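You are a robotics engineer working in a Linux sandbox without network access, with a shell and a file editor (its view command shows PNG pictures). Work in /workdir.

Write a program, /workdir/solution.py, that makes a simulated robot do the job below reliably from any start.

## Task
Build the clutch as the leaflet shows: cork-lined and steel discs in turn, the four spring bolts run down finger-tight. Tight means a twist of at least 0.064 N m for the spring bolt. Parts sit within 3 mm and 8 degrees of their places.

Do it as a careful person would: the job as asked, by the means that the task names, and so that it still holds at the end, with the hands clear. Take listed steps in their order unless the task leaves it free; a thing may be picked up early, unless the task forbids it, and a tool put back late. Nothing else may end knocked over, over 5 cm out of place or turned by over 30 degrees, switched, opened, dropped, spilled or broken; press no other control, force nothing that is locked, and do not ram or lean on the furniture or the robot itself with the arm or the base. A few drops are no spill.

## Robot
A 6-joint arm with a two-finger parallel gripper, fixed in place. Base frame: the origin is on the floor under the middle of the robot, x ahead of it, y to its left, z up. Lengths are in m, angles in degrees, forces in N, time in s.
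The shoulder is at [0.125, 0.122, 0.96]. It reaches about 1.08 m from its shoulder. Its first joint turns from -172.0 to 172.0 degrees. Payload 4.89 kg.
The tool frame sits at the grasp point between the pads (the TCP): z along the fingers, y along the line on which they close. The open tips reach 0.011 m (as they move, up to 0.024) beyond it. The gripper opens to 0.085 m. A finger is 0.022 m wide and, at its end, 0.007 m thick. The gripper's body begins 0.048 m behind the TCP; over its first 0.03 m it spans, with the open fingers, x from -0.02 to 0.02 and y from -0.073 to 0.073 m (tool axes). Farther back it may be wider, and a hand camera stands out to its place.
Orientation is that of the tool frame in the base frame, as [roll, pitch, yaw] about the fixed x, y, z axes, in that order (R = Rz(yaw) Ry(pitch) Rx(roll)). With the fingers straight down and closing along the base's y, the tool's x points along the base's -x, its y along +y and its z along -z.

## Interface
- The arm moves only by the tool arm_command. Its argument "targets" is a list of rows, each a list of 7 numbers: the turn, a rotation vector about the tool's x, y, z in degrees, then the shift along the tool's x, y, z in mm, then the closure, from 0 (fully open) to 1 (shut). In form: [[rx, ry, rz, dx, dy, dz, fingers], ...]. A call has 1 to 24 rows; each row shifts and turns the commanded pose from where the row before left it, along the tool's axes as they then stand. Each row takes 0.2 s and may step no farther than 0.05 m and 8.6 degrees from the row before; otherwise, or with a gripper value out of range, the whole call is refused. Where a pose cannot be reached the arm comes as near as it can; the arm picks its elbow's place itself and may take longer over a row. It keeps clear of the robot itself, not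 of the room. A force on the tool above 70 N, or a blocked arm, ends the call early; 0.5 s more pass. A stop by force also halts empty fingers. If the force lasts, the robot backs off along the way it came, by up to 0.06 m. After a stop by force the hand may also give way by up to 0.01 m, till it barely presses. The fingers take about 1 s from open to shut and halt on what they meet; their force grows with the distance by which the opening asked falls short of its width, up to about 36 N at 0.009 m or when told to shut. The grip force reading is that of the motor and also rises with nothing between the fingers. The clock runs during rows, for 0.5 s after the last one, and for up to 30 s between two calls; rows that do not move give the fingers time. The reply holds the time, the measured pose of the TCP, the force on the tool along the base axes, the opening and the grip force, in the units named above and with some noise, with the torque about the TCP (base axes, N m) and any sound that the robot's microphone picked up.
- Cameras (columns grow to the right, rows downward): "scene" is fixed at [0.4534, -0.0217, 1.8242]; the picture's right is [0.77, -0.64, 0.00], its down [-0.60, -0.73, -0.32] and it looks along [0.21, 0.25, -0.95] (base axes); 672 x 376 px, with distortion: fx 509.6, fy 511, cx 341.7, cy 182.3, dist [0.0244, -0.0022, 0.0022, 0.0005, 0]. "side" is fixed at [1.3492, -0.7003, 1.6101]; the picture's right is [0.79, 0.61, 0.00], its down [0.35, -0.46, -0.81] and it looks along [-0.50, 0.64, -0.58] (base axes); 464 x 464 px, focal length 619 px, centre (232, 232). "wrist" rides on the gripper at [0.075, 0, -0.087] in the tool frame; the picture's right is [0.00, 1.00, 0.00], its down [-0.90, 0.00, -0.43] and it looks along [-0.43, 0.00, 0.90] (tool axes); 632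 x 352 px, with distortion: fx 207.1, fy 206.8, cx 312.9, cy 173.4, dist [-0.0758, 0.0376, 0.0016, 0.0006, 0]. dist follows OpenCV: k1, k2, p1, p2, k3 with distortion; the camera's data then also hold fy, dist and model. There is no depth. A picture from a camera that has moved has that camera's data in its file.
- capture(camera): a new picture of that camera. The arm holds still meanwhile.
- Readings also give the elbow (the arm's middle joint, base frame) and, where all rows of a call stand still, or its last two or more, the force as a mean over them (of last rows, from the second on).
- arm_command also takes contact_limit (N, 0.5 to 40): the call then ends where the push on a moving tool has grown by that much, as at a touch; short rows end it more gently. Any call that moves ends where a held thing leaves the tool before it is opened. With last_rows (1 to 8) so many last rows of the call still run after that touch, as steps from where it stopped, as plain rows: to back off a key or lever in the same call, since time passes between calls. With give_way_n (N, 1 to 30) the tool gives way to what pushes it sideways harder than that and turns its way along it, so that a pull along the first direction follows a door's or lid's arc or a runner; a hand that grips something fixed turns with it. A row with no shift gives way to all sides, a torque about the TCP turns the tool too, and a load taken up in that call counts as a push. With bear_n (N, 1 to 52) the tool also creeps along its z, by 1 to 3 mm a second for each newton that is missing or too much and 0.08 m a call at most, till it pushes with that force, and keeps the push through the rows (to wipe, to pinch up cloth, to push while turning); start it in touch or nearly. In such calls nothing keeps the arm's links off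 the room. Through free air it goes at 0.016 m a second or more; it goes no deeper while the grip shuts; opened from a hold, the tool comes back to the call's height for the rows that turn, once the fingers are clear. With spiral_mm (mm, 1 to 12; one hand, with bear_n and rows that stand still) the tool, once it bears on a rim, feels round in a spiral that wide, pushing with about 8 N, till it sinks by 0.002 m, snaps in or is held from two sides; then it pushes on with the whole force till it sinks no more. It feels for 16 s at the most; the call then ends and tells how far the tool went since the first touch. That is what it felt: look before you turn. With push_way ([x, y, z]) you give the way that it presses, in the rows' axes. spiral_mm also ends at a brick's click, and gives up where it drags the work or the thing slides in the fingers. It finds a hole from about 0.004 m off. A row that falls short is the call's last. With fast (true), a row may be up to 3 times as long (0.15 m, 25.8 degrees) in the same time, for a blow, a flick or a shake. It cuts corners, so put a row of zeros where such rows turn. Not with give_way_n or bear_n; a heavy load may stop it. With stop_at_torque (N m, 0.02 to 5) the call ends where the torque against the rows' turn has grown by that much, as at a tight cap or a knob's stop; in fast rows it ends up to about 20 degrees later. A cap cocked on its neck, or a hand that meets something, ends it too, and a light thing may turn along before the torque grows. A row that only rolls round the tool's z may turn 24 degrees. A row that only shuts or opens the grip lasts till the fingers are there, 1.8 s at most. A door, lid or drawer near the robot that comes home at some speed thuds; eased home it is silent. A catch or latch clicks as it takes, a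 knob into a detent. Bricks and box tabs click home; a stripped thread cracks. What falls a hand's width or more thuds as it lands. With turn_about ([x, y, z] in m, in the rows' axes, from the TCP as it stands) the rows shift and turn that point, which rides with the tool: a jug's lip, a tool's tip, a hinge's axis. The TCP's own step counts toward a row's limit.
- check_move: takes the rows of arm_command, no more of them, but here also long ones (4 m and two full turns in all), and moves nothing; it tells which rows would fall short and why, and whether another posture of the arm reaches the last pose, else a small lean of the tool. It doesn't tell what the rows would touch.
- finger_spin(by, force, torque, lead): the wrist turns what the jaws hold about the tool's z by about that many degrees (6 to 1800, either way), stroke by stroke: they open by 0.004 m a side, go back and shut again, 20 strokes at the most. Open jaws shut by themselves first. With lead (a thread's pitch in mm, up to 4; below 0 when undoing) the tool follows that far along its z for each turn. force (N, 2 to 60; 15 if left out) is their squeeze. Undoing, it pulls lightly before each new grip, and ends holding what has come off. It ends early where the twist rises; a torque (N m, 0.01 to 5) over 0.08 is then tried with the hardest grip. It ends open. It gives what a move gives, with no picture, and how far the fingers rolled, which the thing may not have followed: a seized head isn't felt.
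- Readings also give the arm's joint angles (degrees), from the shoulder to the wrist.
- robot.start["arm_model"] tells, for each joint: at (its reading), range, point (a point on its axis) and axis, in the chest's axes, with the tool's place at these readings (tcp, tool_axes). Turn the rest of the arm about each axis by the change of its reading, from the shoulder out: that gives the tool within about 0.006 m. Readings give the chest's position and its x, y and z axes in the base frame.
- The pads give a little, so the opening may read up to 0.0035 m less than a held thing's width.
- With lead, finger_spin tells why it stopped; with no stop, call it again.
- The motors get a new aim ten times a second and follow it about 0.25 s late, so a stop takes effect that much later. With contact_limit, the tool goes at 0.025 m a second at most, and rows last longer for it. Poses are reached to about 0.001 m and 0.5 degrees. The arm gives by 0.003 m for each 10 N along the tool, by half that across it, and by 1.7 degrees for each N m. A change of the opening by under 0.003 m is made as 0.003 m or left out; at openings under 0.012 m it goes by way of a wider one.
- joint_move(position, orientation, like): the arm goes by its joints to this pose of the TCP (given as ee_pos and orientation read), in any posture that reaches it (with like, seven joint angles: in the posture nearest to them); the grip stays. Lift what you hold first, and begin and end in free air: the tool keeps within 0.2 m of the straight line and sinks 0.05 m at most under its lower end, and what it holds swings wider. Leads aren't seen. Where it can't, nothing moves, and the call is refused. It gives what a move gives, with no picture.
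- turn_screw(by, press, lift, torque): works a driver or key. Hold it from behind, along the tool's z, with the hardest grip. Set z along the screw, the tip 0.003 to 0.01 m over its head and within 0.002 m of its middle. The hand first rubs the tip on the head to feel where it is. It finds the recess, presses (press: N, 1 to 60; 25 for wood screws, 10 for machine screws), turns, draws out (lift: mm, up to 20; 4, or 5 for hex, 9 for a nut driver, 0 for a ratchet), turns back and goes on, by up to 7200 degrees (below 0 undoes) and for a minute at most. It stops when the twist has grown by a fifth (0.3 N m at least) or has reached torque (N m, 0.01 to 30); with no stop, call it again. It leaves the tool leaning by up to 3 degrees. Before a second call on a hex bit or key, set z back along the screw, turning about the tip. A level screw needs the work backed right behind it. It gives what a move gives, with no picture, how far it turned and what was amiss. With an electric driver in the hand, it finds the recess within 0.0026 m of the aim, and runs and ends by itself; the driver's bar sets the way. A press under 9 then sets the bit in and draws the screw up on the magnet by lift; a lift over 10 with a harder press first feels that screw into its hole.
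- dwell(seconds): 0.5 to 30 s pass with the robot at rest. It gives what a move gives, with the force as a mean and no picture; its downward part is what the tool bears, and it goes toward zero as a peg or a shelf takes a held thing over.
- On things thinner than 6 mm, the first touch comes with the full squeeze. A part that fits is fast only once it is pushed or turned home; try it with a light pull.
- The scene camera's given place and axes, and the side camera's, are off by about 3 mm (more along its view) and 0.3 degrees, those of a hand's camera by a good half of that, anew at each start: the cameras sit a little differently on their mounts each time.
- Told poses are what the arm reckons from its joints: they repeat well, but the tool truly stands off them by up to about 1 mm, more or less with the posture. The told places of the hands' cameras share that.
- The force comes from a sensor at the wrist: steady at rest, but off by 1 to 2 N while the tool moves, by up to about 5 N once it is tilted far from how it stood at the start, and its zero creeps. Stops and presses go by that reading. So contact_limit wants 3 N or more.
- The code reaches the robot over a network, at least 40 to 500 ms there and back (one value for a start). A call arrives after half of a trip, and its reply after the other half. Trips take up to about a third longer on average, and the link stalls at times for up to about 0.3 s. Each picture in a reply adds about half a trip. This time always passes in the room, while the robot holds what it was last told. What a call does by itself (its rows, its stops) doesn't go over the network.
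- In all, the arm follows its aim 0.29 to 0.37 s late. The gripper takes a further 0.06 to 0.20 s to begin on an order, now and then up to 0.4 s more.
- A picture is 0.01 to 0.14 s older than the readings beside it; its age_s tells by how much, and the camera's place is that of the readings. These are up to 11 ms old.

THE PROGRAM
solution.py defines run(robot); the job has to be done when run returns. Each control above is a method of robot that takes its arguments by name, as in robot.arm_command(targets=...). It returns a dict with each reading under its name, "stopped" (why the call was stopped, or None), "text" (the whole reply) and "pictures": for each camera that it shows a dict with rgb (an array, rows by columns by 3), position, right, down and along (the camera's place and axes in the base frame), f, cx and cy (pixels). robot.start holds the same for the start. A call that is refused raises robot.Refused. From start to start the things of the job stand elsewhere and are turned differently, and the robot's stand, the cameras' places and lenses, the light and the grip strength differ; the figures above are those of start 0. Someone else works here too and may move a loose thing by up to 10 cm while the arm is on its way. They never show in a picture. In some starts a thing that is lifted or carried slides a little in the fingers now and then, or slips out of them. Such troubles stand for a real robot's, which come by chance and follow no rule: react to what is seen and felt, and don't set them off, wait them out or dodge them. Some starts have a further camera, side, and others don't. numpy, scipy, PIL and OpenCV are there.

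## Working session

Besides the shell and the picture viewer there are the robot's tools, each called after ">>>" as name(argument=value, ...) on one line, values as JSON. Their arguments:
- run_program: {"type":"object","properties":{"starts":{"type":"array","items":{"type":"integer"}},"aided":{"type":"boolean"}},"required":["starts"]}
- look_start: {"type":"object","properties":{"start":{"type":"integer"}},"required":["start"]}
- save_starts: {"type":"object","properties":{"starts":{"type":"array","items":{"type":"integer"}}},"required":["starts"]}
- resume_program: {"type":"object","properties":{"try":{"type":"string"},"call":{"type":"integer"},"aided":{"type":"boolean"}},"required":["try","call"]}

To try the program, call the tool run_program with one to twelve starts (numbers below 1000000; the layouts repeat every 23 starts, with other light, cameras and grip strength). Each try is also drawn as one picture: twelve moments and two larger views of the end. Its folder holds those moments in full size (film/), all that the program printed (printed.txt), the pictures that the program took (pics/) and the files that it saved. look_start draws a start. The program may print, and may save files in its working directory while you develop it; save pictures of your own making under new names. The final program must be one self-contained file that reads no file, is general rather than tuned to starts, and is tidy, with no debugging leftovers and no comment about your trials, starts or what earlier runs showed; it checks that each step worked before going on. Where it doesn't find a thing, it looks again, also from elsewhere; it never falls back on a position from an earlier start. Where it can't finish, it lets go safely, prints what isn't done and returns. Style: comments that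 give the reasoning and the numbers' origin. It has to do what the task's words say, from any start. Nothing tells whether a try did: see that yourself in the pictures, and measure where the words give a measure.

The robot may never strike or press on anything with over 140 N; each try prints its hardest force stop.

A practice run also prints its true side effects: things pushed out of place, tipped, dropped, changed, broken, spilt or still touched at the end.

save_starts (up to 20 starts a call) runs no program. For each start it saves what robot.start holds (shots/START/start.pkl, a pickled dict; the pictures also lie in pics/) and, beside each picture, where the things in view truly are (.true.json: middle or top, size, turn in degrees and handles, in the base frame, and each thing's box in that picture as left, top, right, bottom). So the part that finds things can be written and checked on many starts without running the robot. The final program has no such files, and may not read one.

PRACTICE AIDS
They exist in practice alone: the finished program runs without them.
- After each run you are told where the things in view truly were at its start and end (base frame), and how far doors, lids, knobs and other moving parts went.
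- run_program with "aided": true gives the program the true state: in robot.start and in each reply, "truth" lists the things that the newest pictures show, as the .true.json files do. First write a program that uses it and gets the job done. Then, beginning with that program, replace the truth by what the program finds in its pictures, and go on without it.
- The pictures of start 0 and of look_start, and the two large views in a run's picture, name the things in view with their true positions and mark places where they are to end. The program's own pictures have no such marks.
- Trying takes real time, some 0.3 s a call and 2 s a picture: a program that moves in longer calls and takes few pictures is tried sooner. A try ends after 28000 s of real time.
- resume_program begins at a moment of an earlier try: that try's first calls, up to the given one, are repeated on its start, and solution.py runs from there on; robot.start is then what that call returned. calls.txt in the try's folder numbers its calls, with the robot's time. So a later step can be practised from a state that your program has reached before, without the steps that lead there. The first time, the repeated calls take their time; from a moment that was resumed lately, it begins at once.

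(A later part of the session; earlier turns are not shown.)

View /workdir/v/scenes0.png

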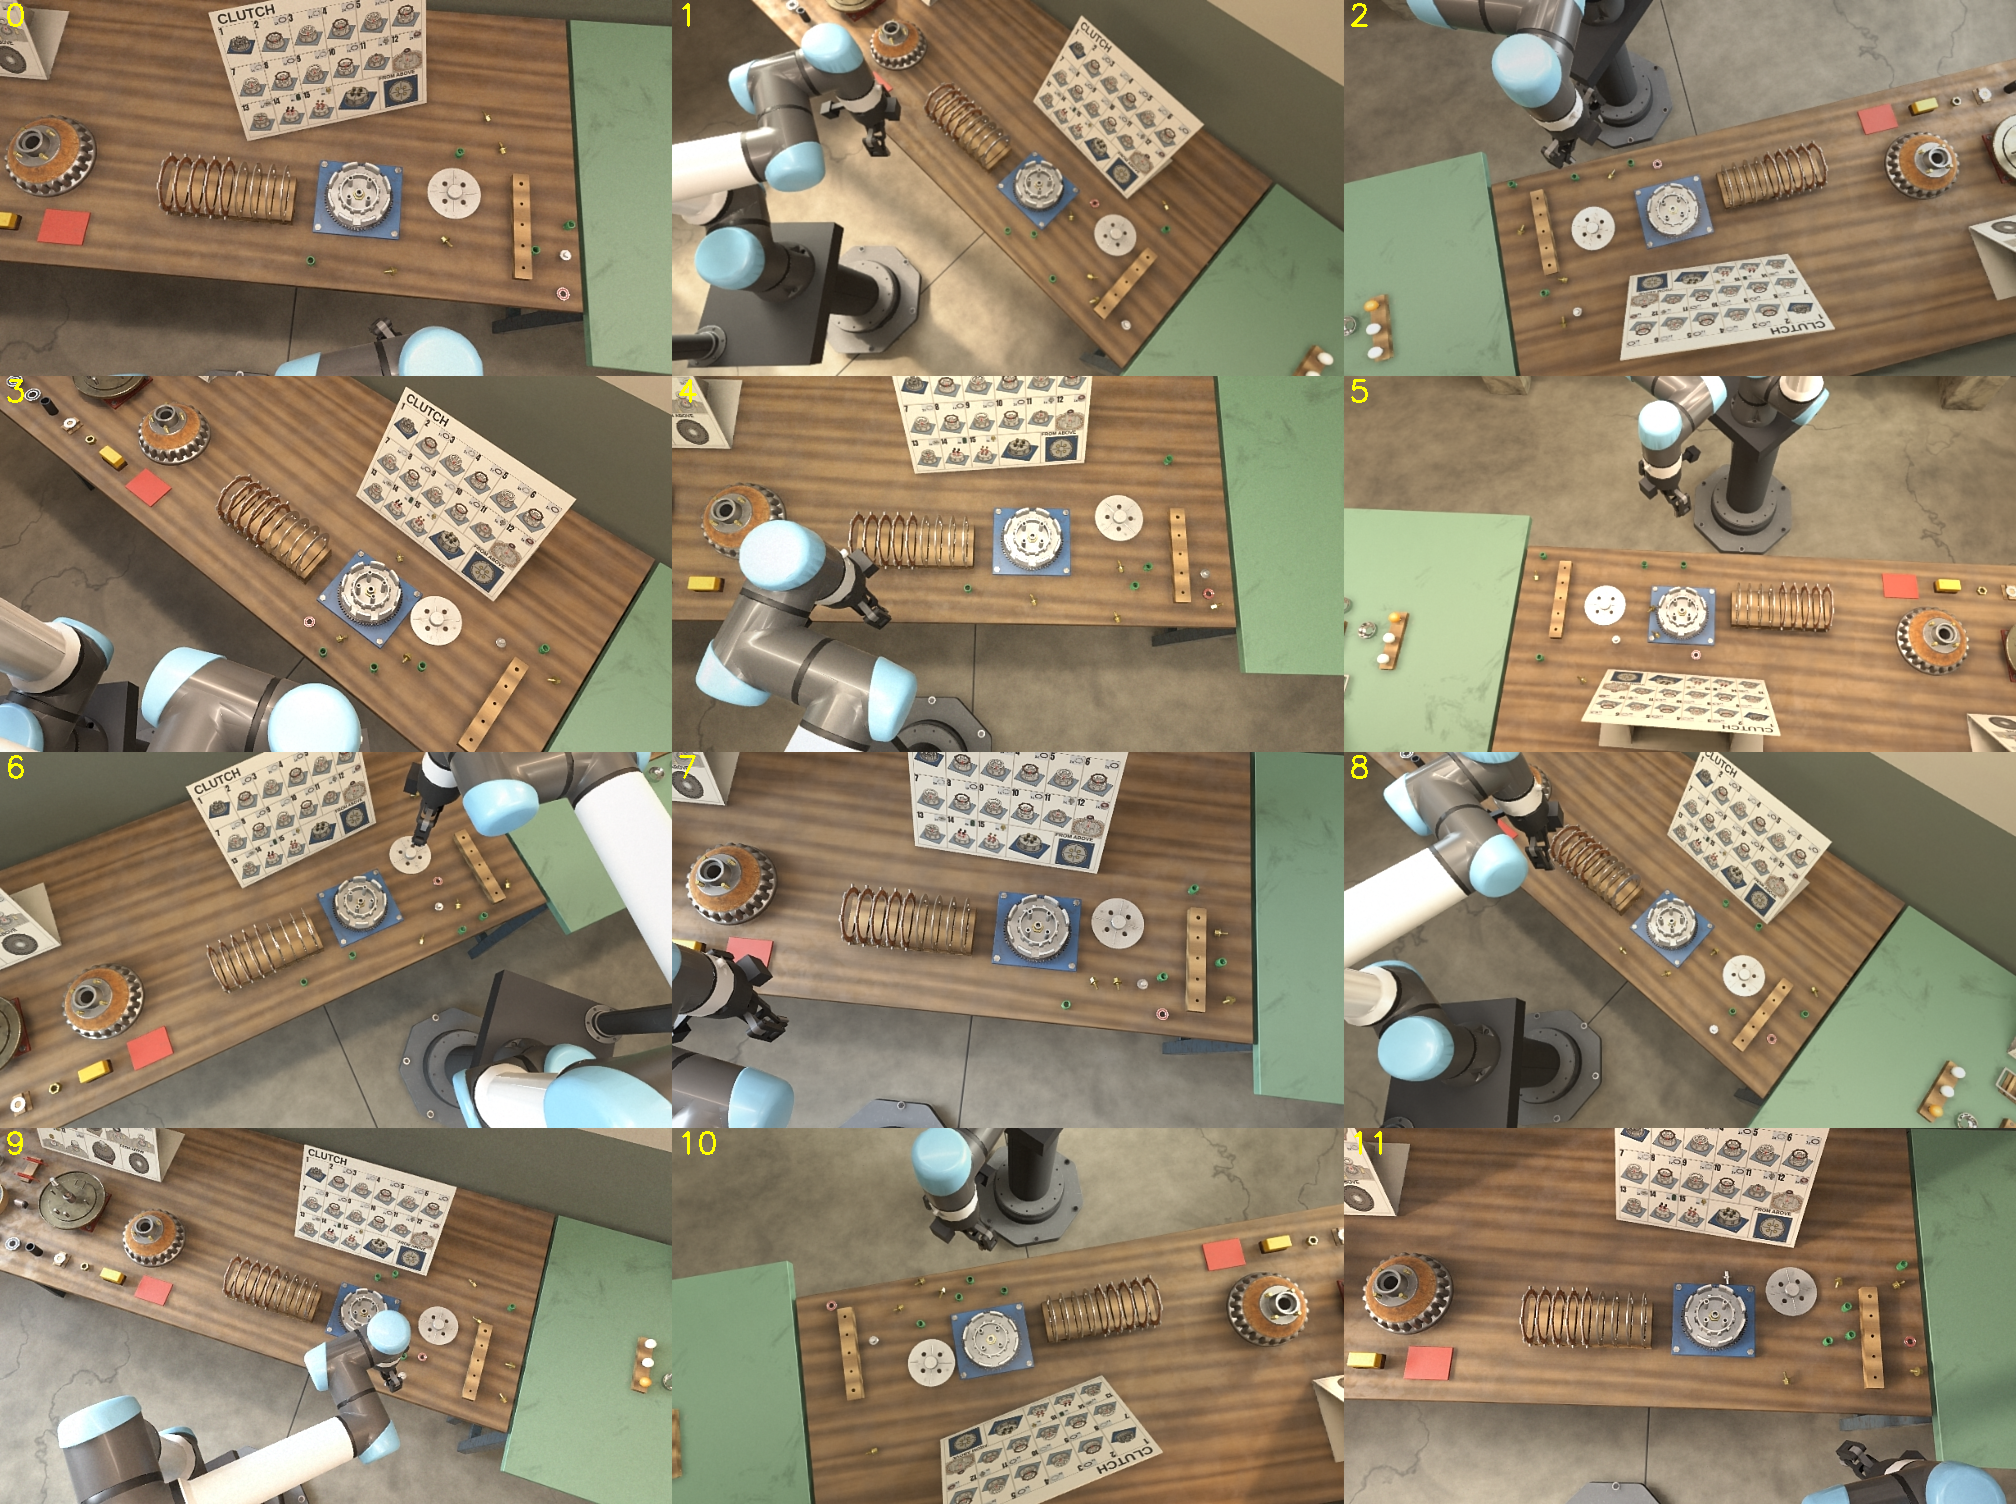

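View /workdir/v/scenes1.png

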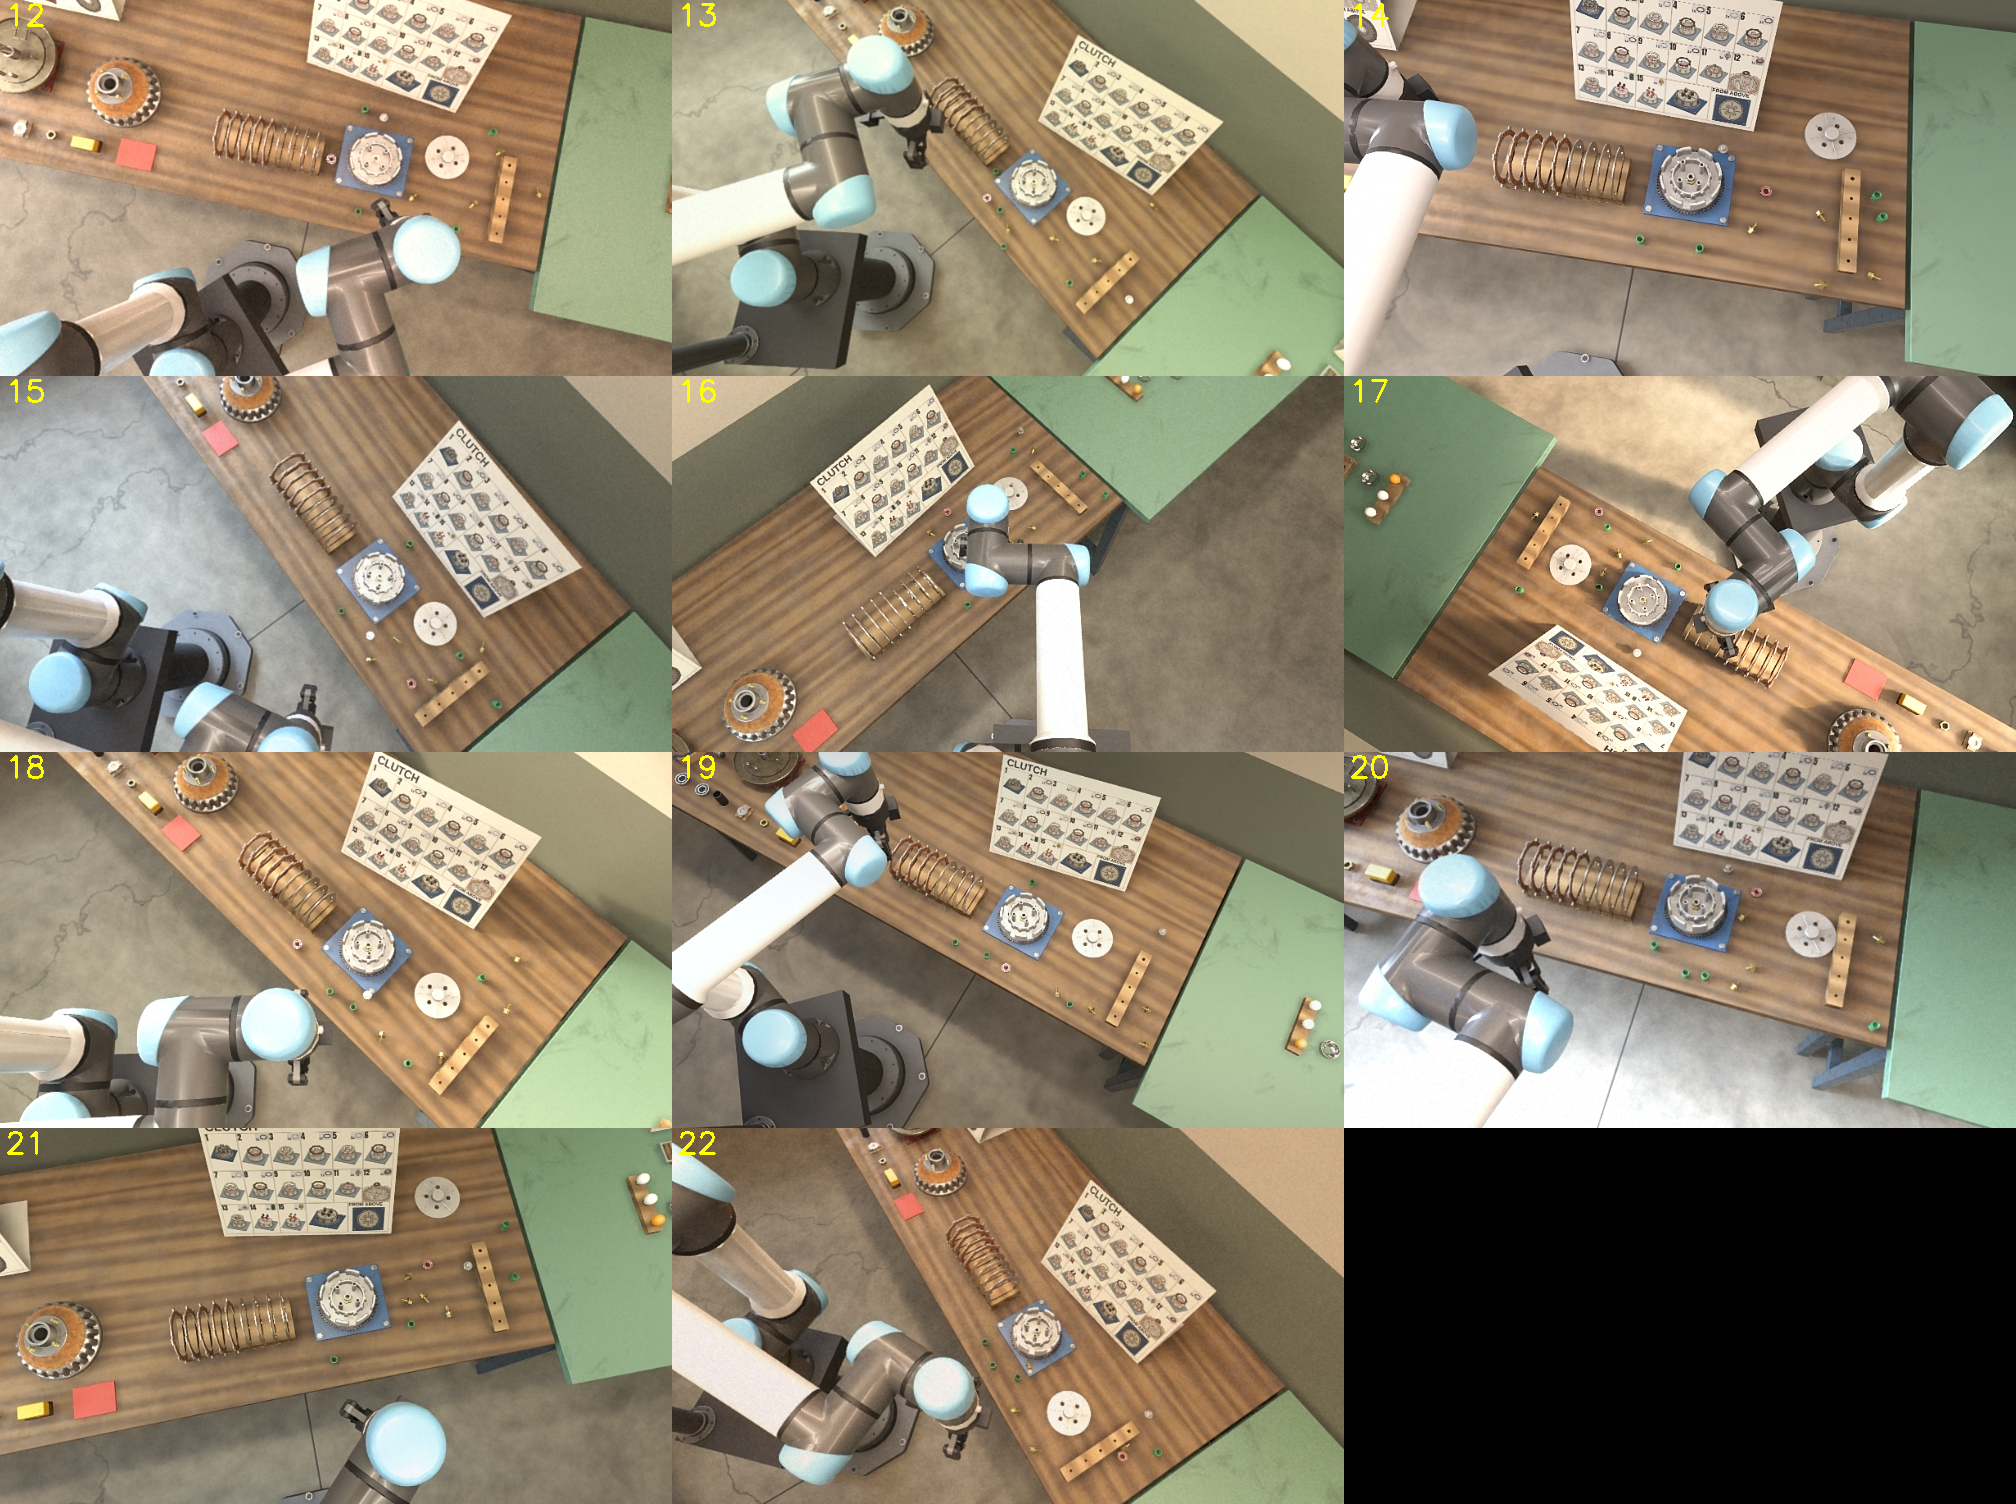

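```bash
cd /workdir; python3 -c "
import json,glob
for s in range(23):
    seen={}
    for c in ['scene','side','wrist']:
        try: d=json.load(open(f'shots/{s}/pics/000_{c}.true.json'))
        except: continue
        for t in d['things']:
            seen[(t['name'],tuple(t.get('centre',t.get('top'))))]=t
    print('---',s)
    for k in sorted(seen):
        t=seen[k]
        print('  ',{a:b for a,b in t.items() if a not in('box',)})
" | sed "s/'//g" | head -150
```

```text
--- 0
   {name: clutch spring, centre: [0.518, 0.161, 0.763], size: [0.017, 0.017, 0.026], yaw: 2.0, tilt: 0, foot_top_z: [0.75, 0.776]}
   {name: clutch spring, centre: [0.887, -0.118, 0.763], size: [0.017, 0.017, 0.026], yaw: -145.0, tilt: 0, foot_top_z: [0.75, 0.776]}
   {name: clutch spring, centre: [0.921, 0.137, 0.763], size: [0.017, 0.017, 0.026], yaw: 102.0, tilt: 0, foot_top_z: [0.75, 0.776]}
   {name: clutch spring, centre: [0.983, -0.128, 0.763], size: [0.017, 0.017, 0.026], yaw: -7.0, tilt: 0, foot_top_z: [0.75, 0.776]}
   {name: cork-lined disc, centre: [0.392, 0.463, 0.819], size: [0.128, 0.128, 0.003], yaw: 45.0, tilt: 90, foot_top_z: [0.735, 0.902]}
   {name: cork-lined disc, centre: [0.414, 0.442, 0.819], size: [0.128, 0.128, 0.003], yaw: 45.0, tilt: 90, foot_top_z: [0.735, 0.902]}
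   {name: cork-lined disc, centre: [0.435, 0.421, 0.819], size: [0.128, 0.128, 0.003], yaw: 45.0, tilt: 90, foot_top_z: [0.735, 0.902]}
   {name: cork-lined disc, centre: [0.456, 0.4, 0.819], size: [0.128, 0.128, 0.003], yaw: 45.0, tilt: 90, foot_top_z: [0.735, 0.902]}
   {name: cork-lined disc, centre: [0.477, 0.378, 0.819], size: [0.128, 0.128, 0.003], yaw: 45.0, tilt: 90, foot_top_z: [0.735, 0.902]}
   {name: pressure plate, centre: [0.851, 0.079, 0.76], size: [0.115, 0.115, 0.02], yaw: -44.0, tilt: 0, foot_top_z: [0.75, 0.77]}
   {name: push piece, centre: [0.927, -0.165, 0.765], size: [0.022, 0.022, 0.031], yaw: 24.0, tilt: 0, foot_top_z: [0.75, 0.781]}
   {name: release bearing, centre: [0.869, -0.216, 0.754], size: [0.024, 0.024, 0.009], yaw: 91.0, tilt: 0, foot_top_z: [0.75, 0.759]}
   {name: steel disc, centre: [0.499, 0.357, 0.818], size: [0.116, 0.116, 0.002], yaw: 135.0, tilt: 90, foot_top_z: [0.76, 0.876]}
   {name: steel disc, centre: [0.52, 0.336, 0.818], size: [0.116, 0.116, 0.002], yaw: 135.0, tilt: 90, foot_top_z: [0.76, 0.876]}
   {name: steel disc, centre: [0.541, 0.315, 0.818], size: [0.116, 0.116, 0.002], yaw: 135.0, tilt: 90, foot_top_z: [0.76, 0.876]}
   {name: steel disc, centre: [0.562, 0.294, 0.818], size: [0.116, 0.116, 0.002], yaw: -45.0, tilt: 90, foot_top_z: [0.76, 0.876]}
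--- 1
   {name: clutch spring, centre: [0.629, 0.11, 0.763], size: [0.017, 0.017, 0.026], yaw: 142.0, tilt: 0, foot_top_z: [0.75, 0.776]}
   {name: clutch spring, centre: [0.701, 0.1, 0.763], size: [0.017, 0.017, 0.026], yaw: -44.0, tilt: 0, foot_top_z: [0.75, 0.776]}
   {name: clutch spring, centre: [0.748, -0.019, 0.763], size: [0.017, 0.017, 0.026], yaw: 109.0, tilt: 0, foot_top_z: [0.75, 0.776]}
   {name: clutch spring, centre: [1.067, 0.113, 0.763], size: [0.017, 0.017, 0.026], yaw: -43.0, tilt: 0, foot_top_z: [0.75, 0.776]}
   {name: cork-lined disc, centre: [0.428, 0.499, 0.819], size: [0.128, 0.128, 0.003], yaw: 45.0, tilt: 90, foot_top_z: [0.735, 0.902]}
   {name: cork-lined disc, centre: [0.449, 0.477, 0.819], size: [0.128, 0.128, 0.003], yaw: 45.0, tilt: 90, foot_top_z: [0.735, 0.902]}
   {name: cork-lined disc, centre: [0.47, 0.456, 0.819], size: [0.128, 0.128, 0.003], yaw: 45.0, tilt: 90, foot_top_z: [0.735, 0.902]}
   {name: cork-lined disc, centre: [0.491, 0.435, 0.819], size: [0.128, 0.128, 0.003], yaw: 45.0, tilt: 90, foot_top_z: [0.735, 0.902]}
   {name: cork-lined disc, centre: [0.513, 0.414, 0.819], size: [0.128, 0.128, 0.003], yaw: 45.0, tilt: 90, foot_top_z: [0.735, 0.902]}
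   {name: pressure plate, centre: [0.928, 0.101, 0.76], size: [0.115, 0.115, 0.02], yaw: -37.0, tilt: 0, foot_top_z: [0.75, 0.77]}
   {name: push piece, centre: [0.928, -0.133, 0.765], size: [0.022, 0.022, 0.031], yaw: -14.0, tilt: 0, foot_top_z: [0.75, 0.781]}
   {name: release bearing, centre: [0.878, 0.191, 0.754], size: [0.024, 0.024, 0.009], yaw: 70.0, tilt: 0, foot_top_z: [0.75, 0.759]}
   {name: steel disc, centre: [0.534, 0.392, 0.818], size: [0.116, 0.116, 0.002], yaw: 135.0, tilt: 90, foot_top_z: [0.76, 0.876]}
   {name: steel disc, centre: [0.555, 0.371, 0.818], size: [0.116, 0.116, 0.002], yaw: 135.0, tilt: 90, foot_top_z: [0.76, 0.876]}
   {name: steel disc, centre: [0.576, 0.35, 0.818], size: [0.116, 0.116, 0.002], yaw: 135.0, tilt: 90, foot_top_z: [0.76, 0.876]}
   {name: steel disc, centre: [0.597, 0.329, 0.818], size: [0.116, 0.116, 0.002], yaw: -45.0, tilt: 90, foot_top_z: [0.76, 0.876]}
--- 2
   {name: clutch spring, centre: [0.142, -0.563, 0.763], size: [0.017, 0.017, 0.026], yaw: -161.0, tilt: 0, foot_top_z: [0.75, 0.776]}
   {name: clutch spring, centre: [0.277, -0.459, 0.763], size: [0.017, 0.017, 0.026], yaw: -169.0, tilt: 0, foot_top_z: [0.75, 0.776]}
   {name: clutch spring, centre: [0.381, -0.751, 0.763], size: [0.017, 0.017, 0.026], yaw: -118.0, tilt: 0, foot_top_z: [0.75, 0.776]}
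   {name: clutch spring, centre: [0.386, -0.347, 0.763], size: [0.017, 0.017, 0.026], yaw: 95.0, tilt: 0, foot_top_z: [0.75, 0.776]}
   {name: cork-lined disc, centre: [0.732, -0.194, 0.819], size: [0.128, 0.128, 0.003], yaw: -45.0, tilt: 90, foot_top_z: [0.735, 0.902]}
   {name: cork-lined disc, centre: [0.753, -0.173, 0.819], size: [0.128, 0.128, 0.003], yaw: -45.0, tilt: 90, foot_top_z: [0.735, 0.902]}
   {name: cork-lined disc, centre: [0.774, -0.152, 0.819], size: [0.128, 0.128, 0.003], yaw: -45.0, tilt: 90, foot_top_z: [0.735, 0.902]}
   {name: cork-lined disc, centre: [0.795, -0.131, 0.819], size: [0.128, 0.128, 0.003], yaw: -45.0, tilt: 90, foot_top_z: [0.735, 0.902]}
   {name: cork-lined disc, centre: [0.817, -0.11, 0.819], size: [0.128, 0.128, 0.003], yaw: -45.0, tilt: 90, foot_top_z: [0.735, 0.902]}
   {name: pressure plate, centre: [0.394, -0.549, 0.76], size: [0.115, 0.115, 0.02], yaw: 23.0, tilt: 0, foot_top_z: [0.75, 0.77]}
   {name: push piece, centre: [0.48, -0.745, 0.765], size: [0.022, 0.022, 0.031], yaw: -115.0, tilt: 0, foot_top_z: [0.75, 0.781]}
   {name: release bearing, centre: [0.449, -0.311, 0.754], size: [0.024, 0.024, 0.009], yaw: -101.0, tilt: 0, foot_top_z: [0.75, 0.759]}
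   {name: steel disc, centre: [0.647, -0.279, 0.818], size: [0.116, 0.116, 0.002], yaw: -135.0, tilt: 90, foot_top_z: [0.76, 0.876]}
   {name: steel disc, centre: [0.668, -0.258, 0.818], size: [0.116, 0.116, 0.002], yaw: 45.0, tilt: 90, foot_top_z: [0.76, 0.876]}
   {name: steel disc, centre: [0.689, -0.237, 0.818], size: [0.116, 0.116, 0.002], yaw: 45.0, tilt: 90, foot_top_z: [0.76, 0.876]}
   {name: steel disc, centre: [0.711, -0.216, 0.818], size: [0.116, 0.116, 0.002], yaw: 45.0, tilt: 90, foot_top_z: [0.76, 0.876]}
--- 3
   {name: clutch spring, centre: [0.564, 0.153, 0.763], size: [0.017, 0.017, 0.026], yaw: 49.0, tilt: 0, foot_top_z: [0.75, 0.776]}
   {name: clutch spring, centre: [0.669, 0.108, 0.763], size: [0.017, 0.017, 0.026], yaw: -133.0, tilt: 0, foot_top_z: [0.75, 0.776]}
   {name: clutch spring, centre: [0.771, 0.1, 0.763], size: [0.017, 0.017, 0.026], yaw: 70.0, tilt: 0, foot_top_z: [0.75, 0.776]}
   {name: clutch spring, centre: [1.041, 0.109, 0.763], size: [0.017, 0.017, 0.026], yaw: 46.0, tilt: 0, foot_top_z: [0.75, 0.776]}
   {name: cork-lined disc, centre: [0.392, 0.534, 0.819], size: [0.128, 0.128, 0.003], yaw: 45.0, tilt: 90, foot_top_z: [0.735, 0.902]}
   {name: cork-lined disc, centre: [0.414, 0.513, 0.819], size: [0.128, 0.128, 0.003], yaw: 45.0, tilt: 90, foot_top_z: [0.735, 0.902]}
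   {name: cork-lined disc, centre: [0.435, 0.491, 0.819], size: [0.128, 0.128, 0.003], yaw: 45.0, tilt: 90, foot_top_z: [0.735, 0.902]}
   {name: cork-lined disc, centre: [0.456, 0.47, 0.819], size: [0.128, 0.128, 0.003], yaw: 45.0, tilt: 90, foot_top_z: [0.735, 0.902]}
   {name: cork-lined disc, centre: [0.477, 0.449, 0.819], size: [0.128, 0.128, 0.003], yaw: 45.0, tilt: 90, foot_top_z: [0.735, 0.902]}
   {name: pressure plate, centre: [0.824, 0.201, 0.76], size: [0.115, 0.115, 0.02], yaw: 82.0, tilt: 0, foot_top_z: [0.75, 0.77]}
   {name: push piece, centre: [0.951, 0.131, 0.765], size: [0.022, 0.022, 0.031], yaw: 33.0, tilt: 0, foot_top_z: [0.75, 0.781]}
   {name: release bearing, centre: [0.54, 0.227, 0.754], size: [0.024, 0.024, 0.009], yaw: -77.0, tilt: 0, foot_top_z: [0.75, 0.759]}
   {name: steel disc, centre: [0.499, 0.428, 0.818], size: [0.116, 0.116, 0.002], yaw: 135.0, tilt: 90, foot_top_z: [0.76, 0.876]}
   {name: steel disc, centre: [0.52, 0.406, 0.818], size: [0.116, 0.116, 0.002], yaw: 135.0, tilt: 90, foot_top_z: [0.76, 0.876]}
   {name: steel disc, centre: [0.541, 0.385, 0.818], size: [0.116, 0.116, 0.002], yaw: 135.0, tilt: 90, foot_top_z: [0.76, 0.876]}
   {name: steel disc, centre: [0.562, 0.364, 0.818], size: [0.116, 0.116, 0.002], yaw: -45.0, tilt: 90, foot_top_z: [0.76, 0.876]}
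--- 4
   {name: clutch spring, centre: [0.495, 0.222, 0.763], size: [0.017, 0.017, 0.026], yaw: -160.0, tilt: 0, foot_top_z: [0.75, 0.776]}
   {name: clutch spring, centre: [0.776, -0.041, 0.763], size: [0.017, 0.017, 0.026], yaw: -149.0, tilt: 0, foot_top_z: [0.75, 0.776]}
   {name: clutch spring, centre: [0.831, -0.033, 0.763], size: [0.017, 0.017, 0.026], yaw: -75.0, tilt: 0, foot_top_z: [0.75, 0.776]}
   {name: clutch spring, centre: [1.067, 0.113, 0.763], size: [0.017, 0.017, 0.026], yaw: -101.0, tilt: 0, foot_top_z: [0.75, 0.776]}
   {name: cork-lined disc, centre: [0.392, 0.463, 0.819], size: [0.128, 0.128, 0.003], yaw: 45.0, tilt: 90, foot_top_z: [0.735, 0.902]}
   {name: cork-lined disc, centre: [0.414, 0.442, 0.819], size: [0.128, 0.128, 0.003], yaw: 45.0, tilt: 90, foot_top_z: [0.735, 0.902]}
   {name: cork-lined disc, centre: [0.435, 0.421, 0.819], size: [0.128, 0.128, 0.003], yaw: 45.0, tilt: 90, foot_top_z: [0.735, 0.902]}
   {name: cork-lined disc, centre: [0.456, 0.4, 0.819], size: [0.128, 0.128, 0.003], yaw: 45.0, tilt: 90, foot_top_z: [0.735, 0.902]}
   {name: cork-lined disc, centre: [0.477, 0.378, 0.819], size: [0.128, 0.128, 0.003], yaw: 45.0, tilt: 90, foot_top_z: [0.735, 0.902]}
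   {name: pressure plate, centre: [0.875, 0.097, 0.76], size: [0.115, 0.115, 0.02], yaw: -3.0, tilt: 0, foot_top_z: [0.75, 0.77]}
   {name: push piece, centre: [0.913, -0.134, 0.765], size: [0.022, 0.022, 0.031], yaw: -91.0, tilt: 0, foot_top_z: [0.75, 0.781]}
   {name: release bearing, centre: [0.887, -0.172, 0.754], size: [0.024, 0.024, 0.009], yaw: -30.0, tilt: 0, foot_top_z: [0.75, 0.759]}
   {name: steel disc, centre: [0.499, 0.357, 0.818], size: [0.116, 0.116, 0.002], yaw: 135.0, tilt: 90, foot_top_z: [0.76, 0.876]}
   {name: steel disc, centre: [0.52, 0.336, 0.818], size: [0.116, 0.116, 0.002], yaw: 135.0, tilt: 90, foot_top_z: [0.76, 0.876]}
   {name: steel disc, centre: [0.541, 0.315, 0.818], size: [0.116, 0.116, 0.002], yaw: 135.0, tilt: 90, foot_top_z: [0.76, 0.876]}
   {name: steel disc, centre: [0.562, 0.294, 0.818], size: [0.116, 0.116, 0.002], yaw: -45.0, tilt: 90, foot_top_z: [0.76, 0.876]}
--- 5
   {name: clutch spring, centre: [0.581, 0.237, 0.763], size: [0.017, 0.017, 0.026], yaw: 117.0, tilt: 0, foot_top_z: [0.75, 0.776]}
   {name: clutch spring, centre: [0.664, 0.16, 0.763], size: [0.017, 0.017, 0.026], yaw: 75.0, tilt: 0, foot_top_z: [0.75, 0.776]}
   {name: clutch spring, centre: [0.864, -0.062, 0.763], size: [0.017, 0.017, 0.026], yaw: -16.0, tilt: 0, foot_top_z: [0.75, 0.776]}
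   {name: clutch spring, centre: [1.048, 0.172, 0.763], size: [0.017, 0.017, 0.026], yaw: 56.0, tilt: 0, foot_top_z: [0.75, 0.776]}
   {name: cork-lined disc, centre: [0.392, 0.605, 0.819], size: [0.128, 0.128, 0.003], yaw: 45.0, tilt: 90, foot_top_z: [0.735, 0.902]}
   {name: cork-lined disc, centre: [0.414, 0.583, 0.819], size: [0.128, 0.128, 0.003], yaw: 45.0, tilt: 90, foot_top_z: [0.735, 0.902]}
   {name: cork-lined disc, centre: [0.435, 0.562, 0.819], size: [0.128, 0.128, 0.003], yaw: 45.0, tilt: 90, foot_top_z: [0.735, 0.902]}
   {name: cork-lined disc, centre: [0.456, 0.541, 0.819], size: [0.128, 0.128, 0.003], yaw: 45.0, tilt: 90, foot_top_z: [0.735, 0.902]}
   {name: cork-lined disc, centre: [0.477, 0.52, 0.819], size: [0.128, 0.128, 0.003], yaw: 45.0, tilt: 90, foot_top_z: [0.735, 0.902]}
   {name: pressure plate, centre: [0.824, 0.174, 0.76], size: [0.115, 0.115, 0.02], yaw: 135.0, tilt: 0, foot_top_z: [0.75, 0.77]}
   {name: push piece, centre: [0.865, 0.275, 0.765], size: [0.022, 0.022, 0.031], yaw: -136.0, tilt: 0, foot_top_z: [0.75, 0.781]}
   {name: release bearing, centre: [0.73, 0.451, 0.754], size: [0.024, 0.024, 0.009], yaw: -164.0, tilt: 0, foot_top_z: [0.75, 0.759]}
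   {name: steel disc, centre: [0.499, 0.498, 0.818], size: [0.116, 0.116, 0.002], yaw: 135.0, tilt: 90, foot_top_z: [0.76, 0.876]}
   {name: steel disc, centre: [0.52, 0.477, 0.818], size: [0.116, 0.116, 0.002], yaw: 135.0, tilt: 90, foot_top_z: [0.76, 0.876]}
   {name: steel disc, centre: [0.541, 0.456, 0.818], size: [0.116, 0.116, 0.002], yaw: 135.0, tilt: 90, foot_top_z: [0.76, 0.876]}
   {name: steel disc, centre: [0.562, 0.435, 0.818], size: [0.116, 0.116, 0.002], yaw: -45.0, tilt: 90, foot_top_z: [0.76, 0.876]}
--- 6
   {name: clutch spring, centre: [0.24, -0.345, 0.763], size: [0.017, 0.017, 0.026], yaw: 84.0, tilt: 0, foot_top_z: [0.75, 0.776]}
   {name: clutch spring, centre: [0.282, -0.289, 0.763], size: [0.017, 0.017, 0.026], yaw: 85.0, tilt: 0, foot_top_z: [0.75, 0.776]}
   {name: clutch spring, centre: [0.527, -0.124, 0.763], size: [0.017, 0.017, 0.026], yaw: -159.0, tilt: 0, foot_top_z: [0.75, 0.776]}
   {name: clutch spring, centre: [0.619, -0.016, 0.763], size: [0.017, 0.017, 0.026], yaw: 50.0, tilt: 0, foot_top_z: [0.75, 0.776]}
   {name: cork-lined disc, centre: [0.732, -0.053, 0.819], size: [0.128, 0.128, 0.003], yaw: -45.0, tilt: 90, foot_top_z: [0.735, 0.902]}
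   {name: cork-lined disc, centre: [0.753, -0.032, 0.819], size: [0.128, 0.128, 0.003], yaw: -45.0, tilt: 90, foot_top_z: [0.735, 0.902]}
   {name: cork-lined disc, centre: [0.774, -0.011, 0.819], size: [0.128, 0.128, 0.003], yaw: -45.0, tilt: 90, foot_top_z: [0.735, 0.902]}
   {name: cork-lined disc, centre: [0.795, 0.01, 0.819], size: [0.128, 0.128, 0.003], yaw: -45.0, tilt: 90, foot_top_z: [0.735, 0.902]}
   {name: cork-lined disc, centre: [0.817, 0.032, 0.819], size: [0.128, 0.128, 0.003], yaw: -45.0, tilt: 90, foot_top_z: [0.735, 0.902]}
   {name: pressure plate, centre: [0.476, -0.453, 0.76], size: [0.115, 0.115, 0.02], yaw: 49.0, tilt: 0, foot_top_z: [0.75, 0.77]}
   {name: push piece, centre: [0.358, -0.328, 0.765], size: [0.022, 0.022, 0.031], yaw: -141.0, tilt: 0, foot_top_z: [0.75, 0.781]}
   {name: release bearing, centre: [0.381, -0.402, 0.754], size: [0.024, 0.024, 0.009], yaw: 104.0, tilt: 0, foot_top_z: [0.75, 0.759]}
   {name: steel disc, centre: [0.647, -0.138, 0.818], size: [0.116, 0.116, 0.002], yaw: -135.0, tilt: 90, foot_top_z: [0.76, 0.876]}
   {name: steel disc, centre: [0.668, -0.117, 0.818], size: [0.116, 0.116, 0.002], yaw: 45.0, tilt: 90, foot_top_z: [0.76, 0.876]}
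   {name: steel disc, centre: [0.689, -0.096, 0.818], size: [0.116, 0.116, 0.002], yaw: 45.0, tilt: 90, foot_top_z: [0.76, 0.876]}
   {name: steel disc, centre: [0.711, -0.075, 0.818], size: [0.116, 0.116, 0.002], yaw: 45.0, tilt: 90, foot_top_z: [0.76, 0.876]}
--- 7
   {name: clutch spring, centre: [0.696, 0.038, 0.763], size: [0.017, 0.017, 0.026], yaw: -147.0, tilt: 0, foot_top_z: [0.75, 0.776]}
   {name: clutch spring, centre: [0.893, -0.046, 0.763], size: [0.017, 0.017, 0.026], yaw: 39.0, tilt: 0, foot_top_z: [0.75, 0.776]}
   {name: clutch spring, centre: [1.011, -0.102, 0.763], size: [0.017, 0.017, 0.026], yaw: 75.0, tilt: 0, foot_top_z: [0.75, 0.776]}
   {name: clutch spring, centre: [1.081, 0.053, 0.763], size: [0.017, 0.017, 0.026], yaw: -100.0, tilt: 0, foot_top_z: [0.75, 0.776]}
   {name: cork-lined disc, centre: [0.463, 0.463, 0.819], size: [0.128, 0.128, 0.003], yaw: 45.0, tilt: 90, foot_top_z: [0.735, 0.902]}
   {name: cork-lined disc, centre: [0.484, 0.442, 0.819], size: [0.128, 0.128, 0.003], yaw: 45.0, tilt: 90, foot_top_z: [0.735, 0.902]}
   {name: cork-lined disc, centre: [0.506, 0.421, 0.819], size: [0.128, 0.128, 0.003], yaw: 45.0, tilt: 90, foot_top_z: [0.735, 0.902]}
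   {name: cork-lined disc, centre: [0.527, 0.4, 0.819], size: [0.128, 0.128, 0.003], yaw: 45.0, tilt: 90, foot_top_z: [0.735, 0.902]}
   {name: cork-lined disc, centre: [0.548, 0.378, 0.819], size: [0.128, 0.128, 0.003], yaw: 45.0, tilt: 90, foot_top_z: [0.735, 0.902]}
   {name: pressure plate, centre: [0.902, 0.102, 0.76], size: [0.115, 0.115, 0.02], yaw: -144.0, tilt: 0, foot_top_z: [0.75, 0.77]}
   {name: push piece, centre: [0.849, -0.031, 0.765], size: [0.022, 0.022, 0.031], yaw: 53.0, tilt: 0, foot_top_z: [0.75, 0.781]}
   {name: release bearing, centre: [0.841, -0.104, 0.754], size: [0.024, 0.024, 0.009], yaw: 158.0, tilt: 0, foot_top_z: [0.75, 0.759]}
   {name: steel disc, centre: [0.569, 0.357, 0.818], size: [0.116, 0.116, 0.002], yaw: 135.0, tilt: 90, foot_top_z: [0.76, 0.876]}
   {name: steel disc, centre: [0.591, 0.336, 0.818], size: [0.116, 0.116, 0.002], yaw: 135.0, tilt: 90, foot_top_z: [0.76, 0.876]}
   {name: steel disc, centre: [0.612, 0.315, 0.818], size: [0.116, 0.116, 0.002], yaw: 135.0, tilt: 90, foot_top_z: [0.76, 0.876]}
   {name: steel disc, centre: [0.633, 0.294, 0.818], size: [0.116, 0.116, 0.002], yaw: -45.0, tilt: 90, foot_top_z: [0.76, 0.876]}
--- 8
   {name: clutch spring, centre: [0.719, 0.054, 0.763], size: [0.017, 0.017, 0.026], yaw: 174.0, tilt: 0, foot_top_z: [0.75, 0.776]}
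   {name: clutch spring, centre: [0.737, 0.366, 0.763], size: [0.017, 0.017, 0.026], yaw: 152.0, tilt: 0, foot_top_z: [0.75, 0.776]}
   {name: clutch spring, centre: [0.822, 0.285, 0.763], size: [0.017, 0.017, 0.026], yaw: -43.0, tilt: 0, foot_top_z: [0.75, 0.776]}
   {name: clutch spring, centre: [0.907, 0.033, 0.763], size: [0.017, 0.017, 0.026], yaw: 94.0, tilt: 0, foot_top_z: [0.75, 0.776]}
   {name: cork-lined disc, centre: [0.286, 0.569, 0.819], size: [0.128, 0.128, 0.003], yaw: 45.0, tilt: 90, foot_top_z: [0.735, 0.902]}
   {name: cork-lined disc, centre: [0.308, 0.548, 0.819], size: [0.128, 0.128, 0.003], yaw: 45.0, tilt: 90, foot_top_z: [0.735, 0.902]}
   {name: cork-lined disc, centre: [0.329, 0.527, 0.819], size: [0.128, 0.128, 0.003], yaw: 45.0, tilt: 90, foot_top_z: [0.735, 0.902]}
   {name: cork-lined disc, centre: [0.35, 0.506, 0.819], size: [0.128, 0.128, 0.003], yaw: 45.0, tilt: 90, foot_top_z: [0.735, 0.902]}
   {name: cork-lined disc, centre: [0.371, 0.484, 0.819], size: [0.128, 0.128, 0.003], yaw: 45.0, tilt: 90, foot_top_z: [0.735, 0.902]}
   {name: pressure plate, centre: [0.764, 0.151, 0.76], size: [0.115, 0.115, 0.02], yaw: 37.0, tilt: 0, foot_top_z: [0.75, 0.77]}
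   {name: push piece, centre: [0.665, 0.012, 0.765], size: [0.022, 0.022, 0.031], yaw: 100.0, tilt: 0, foot_top_z: [0.75, 0.781]}
   {name: release bearing, centre: [0.813, -0.022, 0.754], size: [0.024, 0.024, 0.009], yaw: -38.0, tilt: 0, foot_top_z: [0.75, 0.759]}
   {name: steel disc, centre: [0.393, 0.463, 0.818], size: [0.116, 0.116, 0.002], yaw: 135.0, tilt: 90, foot_top_z: [0.76, 0.876]}Traceback (most recent call last):
  File "<string>", line 13, in <module>
    print('  ',{a:b for a,b in t.items() if a not in('box',)})
    ~~~~~^^^^^^^^^^^^^^^^^^^^^^^^^^^^^^^^^^^^^^^^^^^^^^^^^^^^^
BrokenPipeError: [Errno 32] Broken pipe
```

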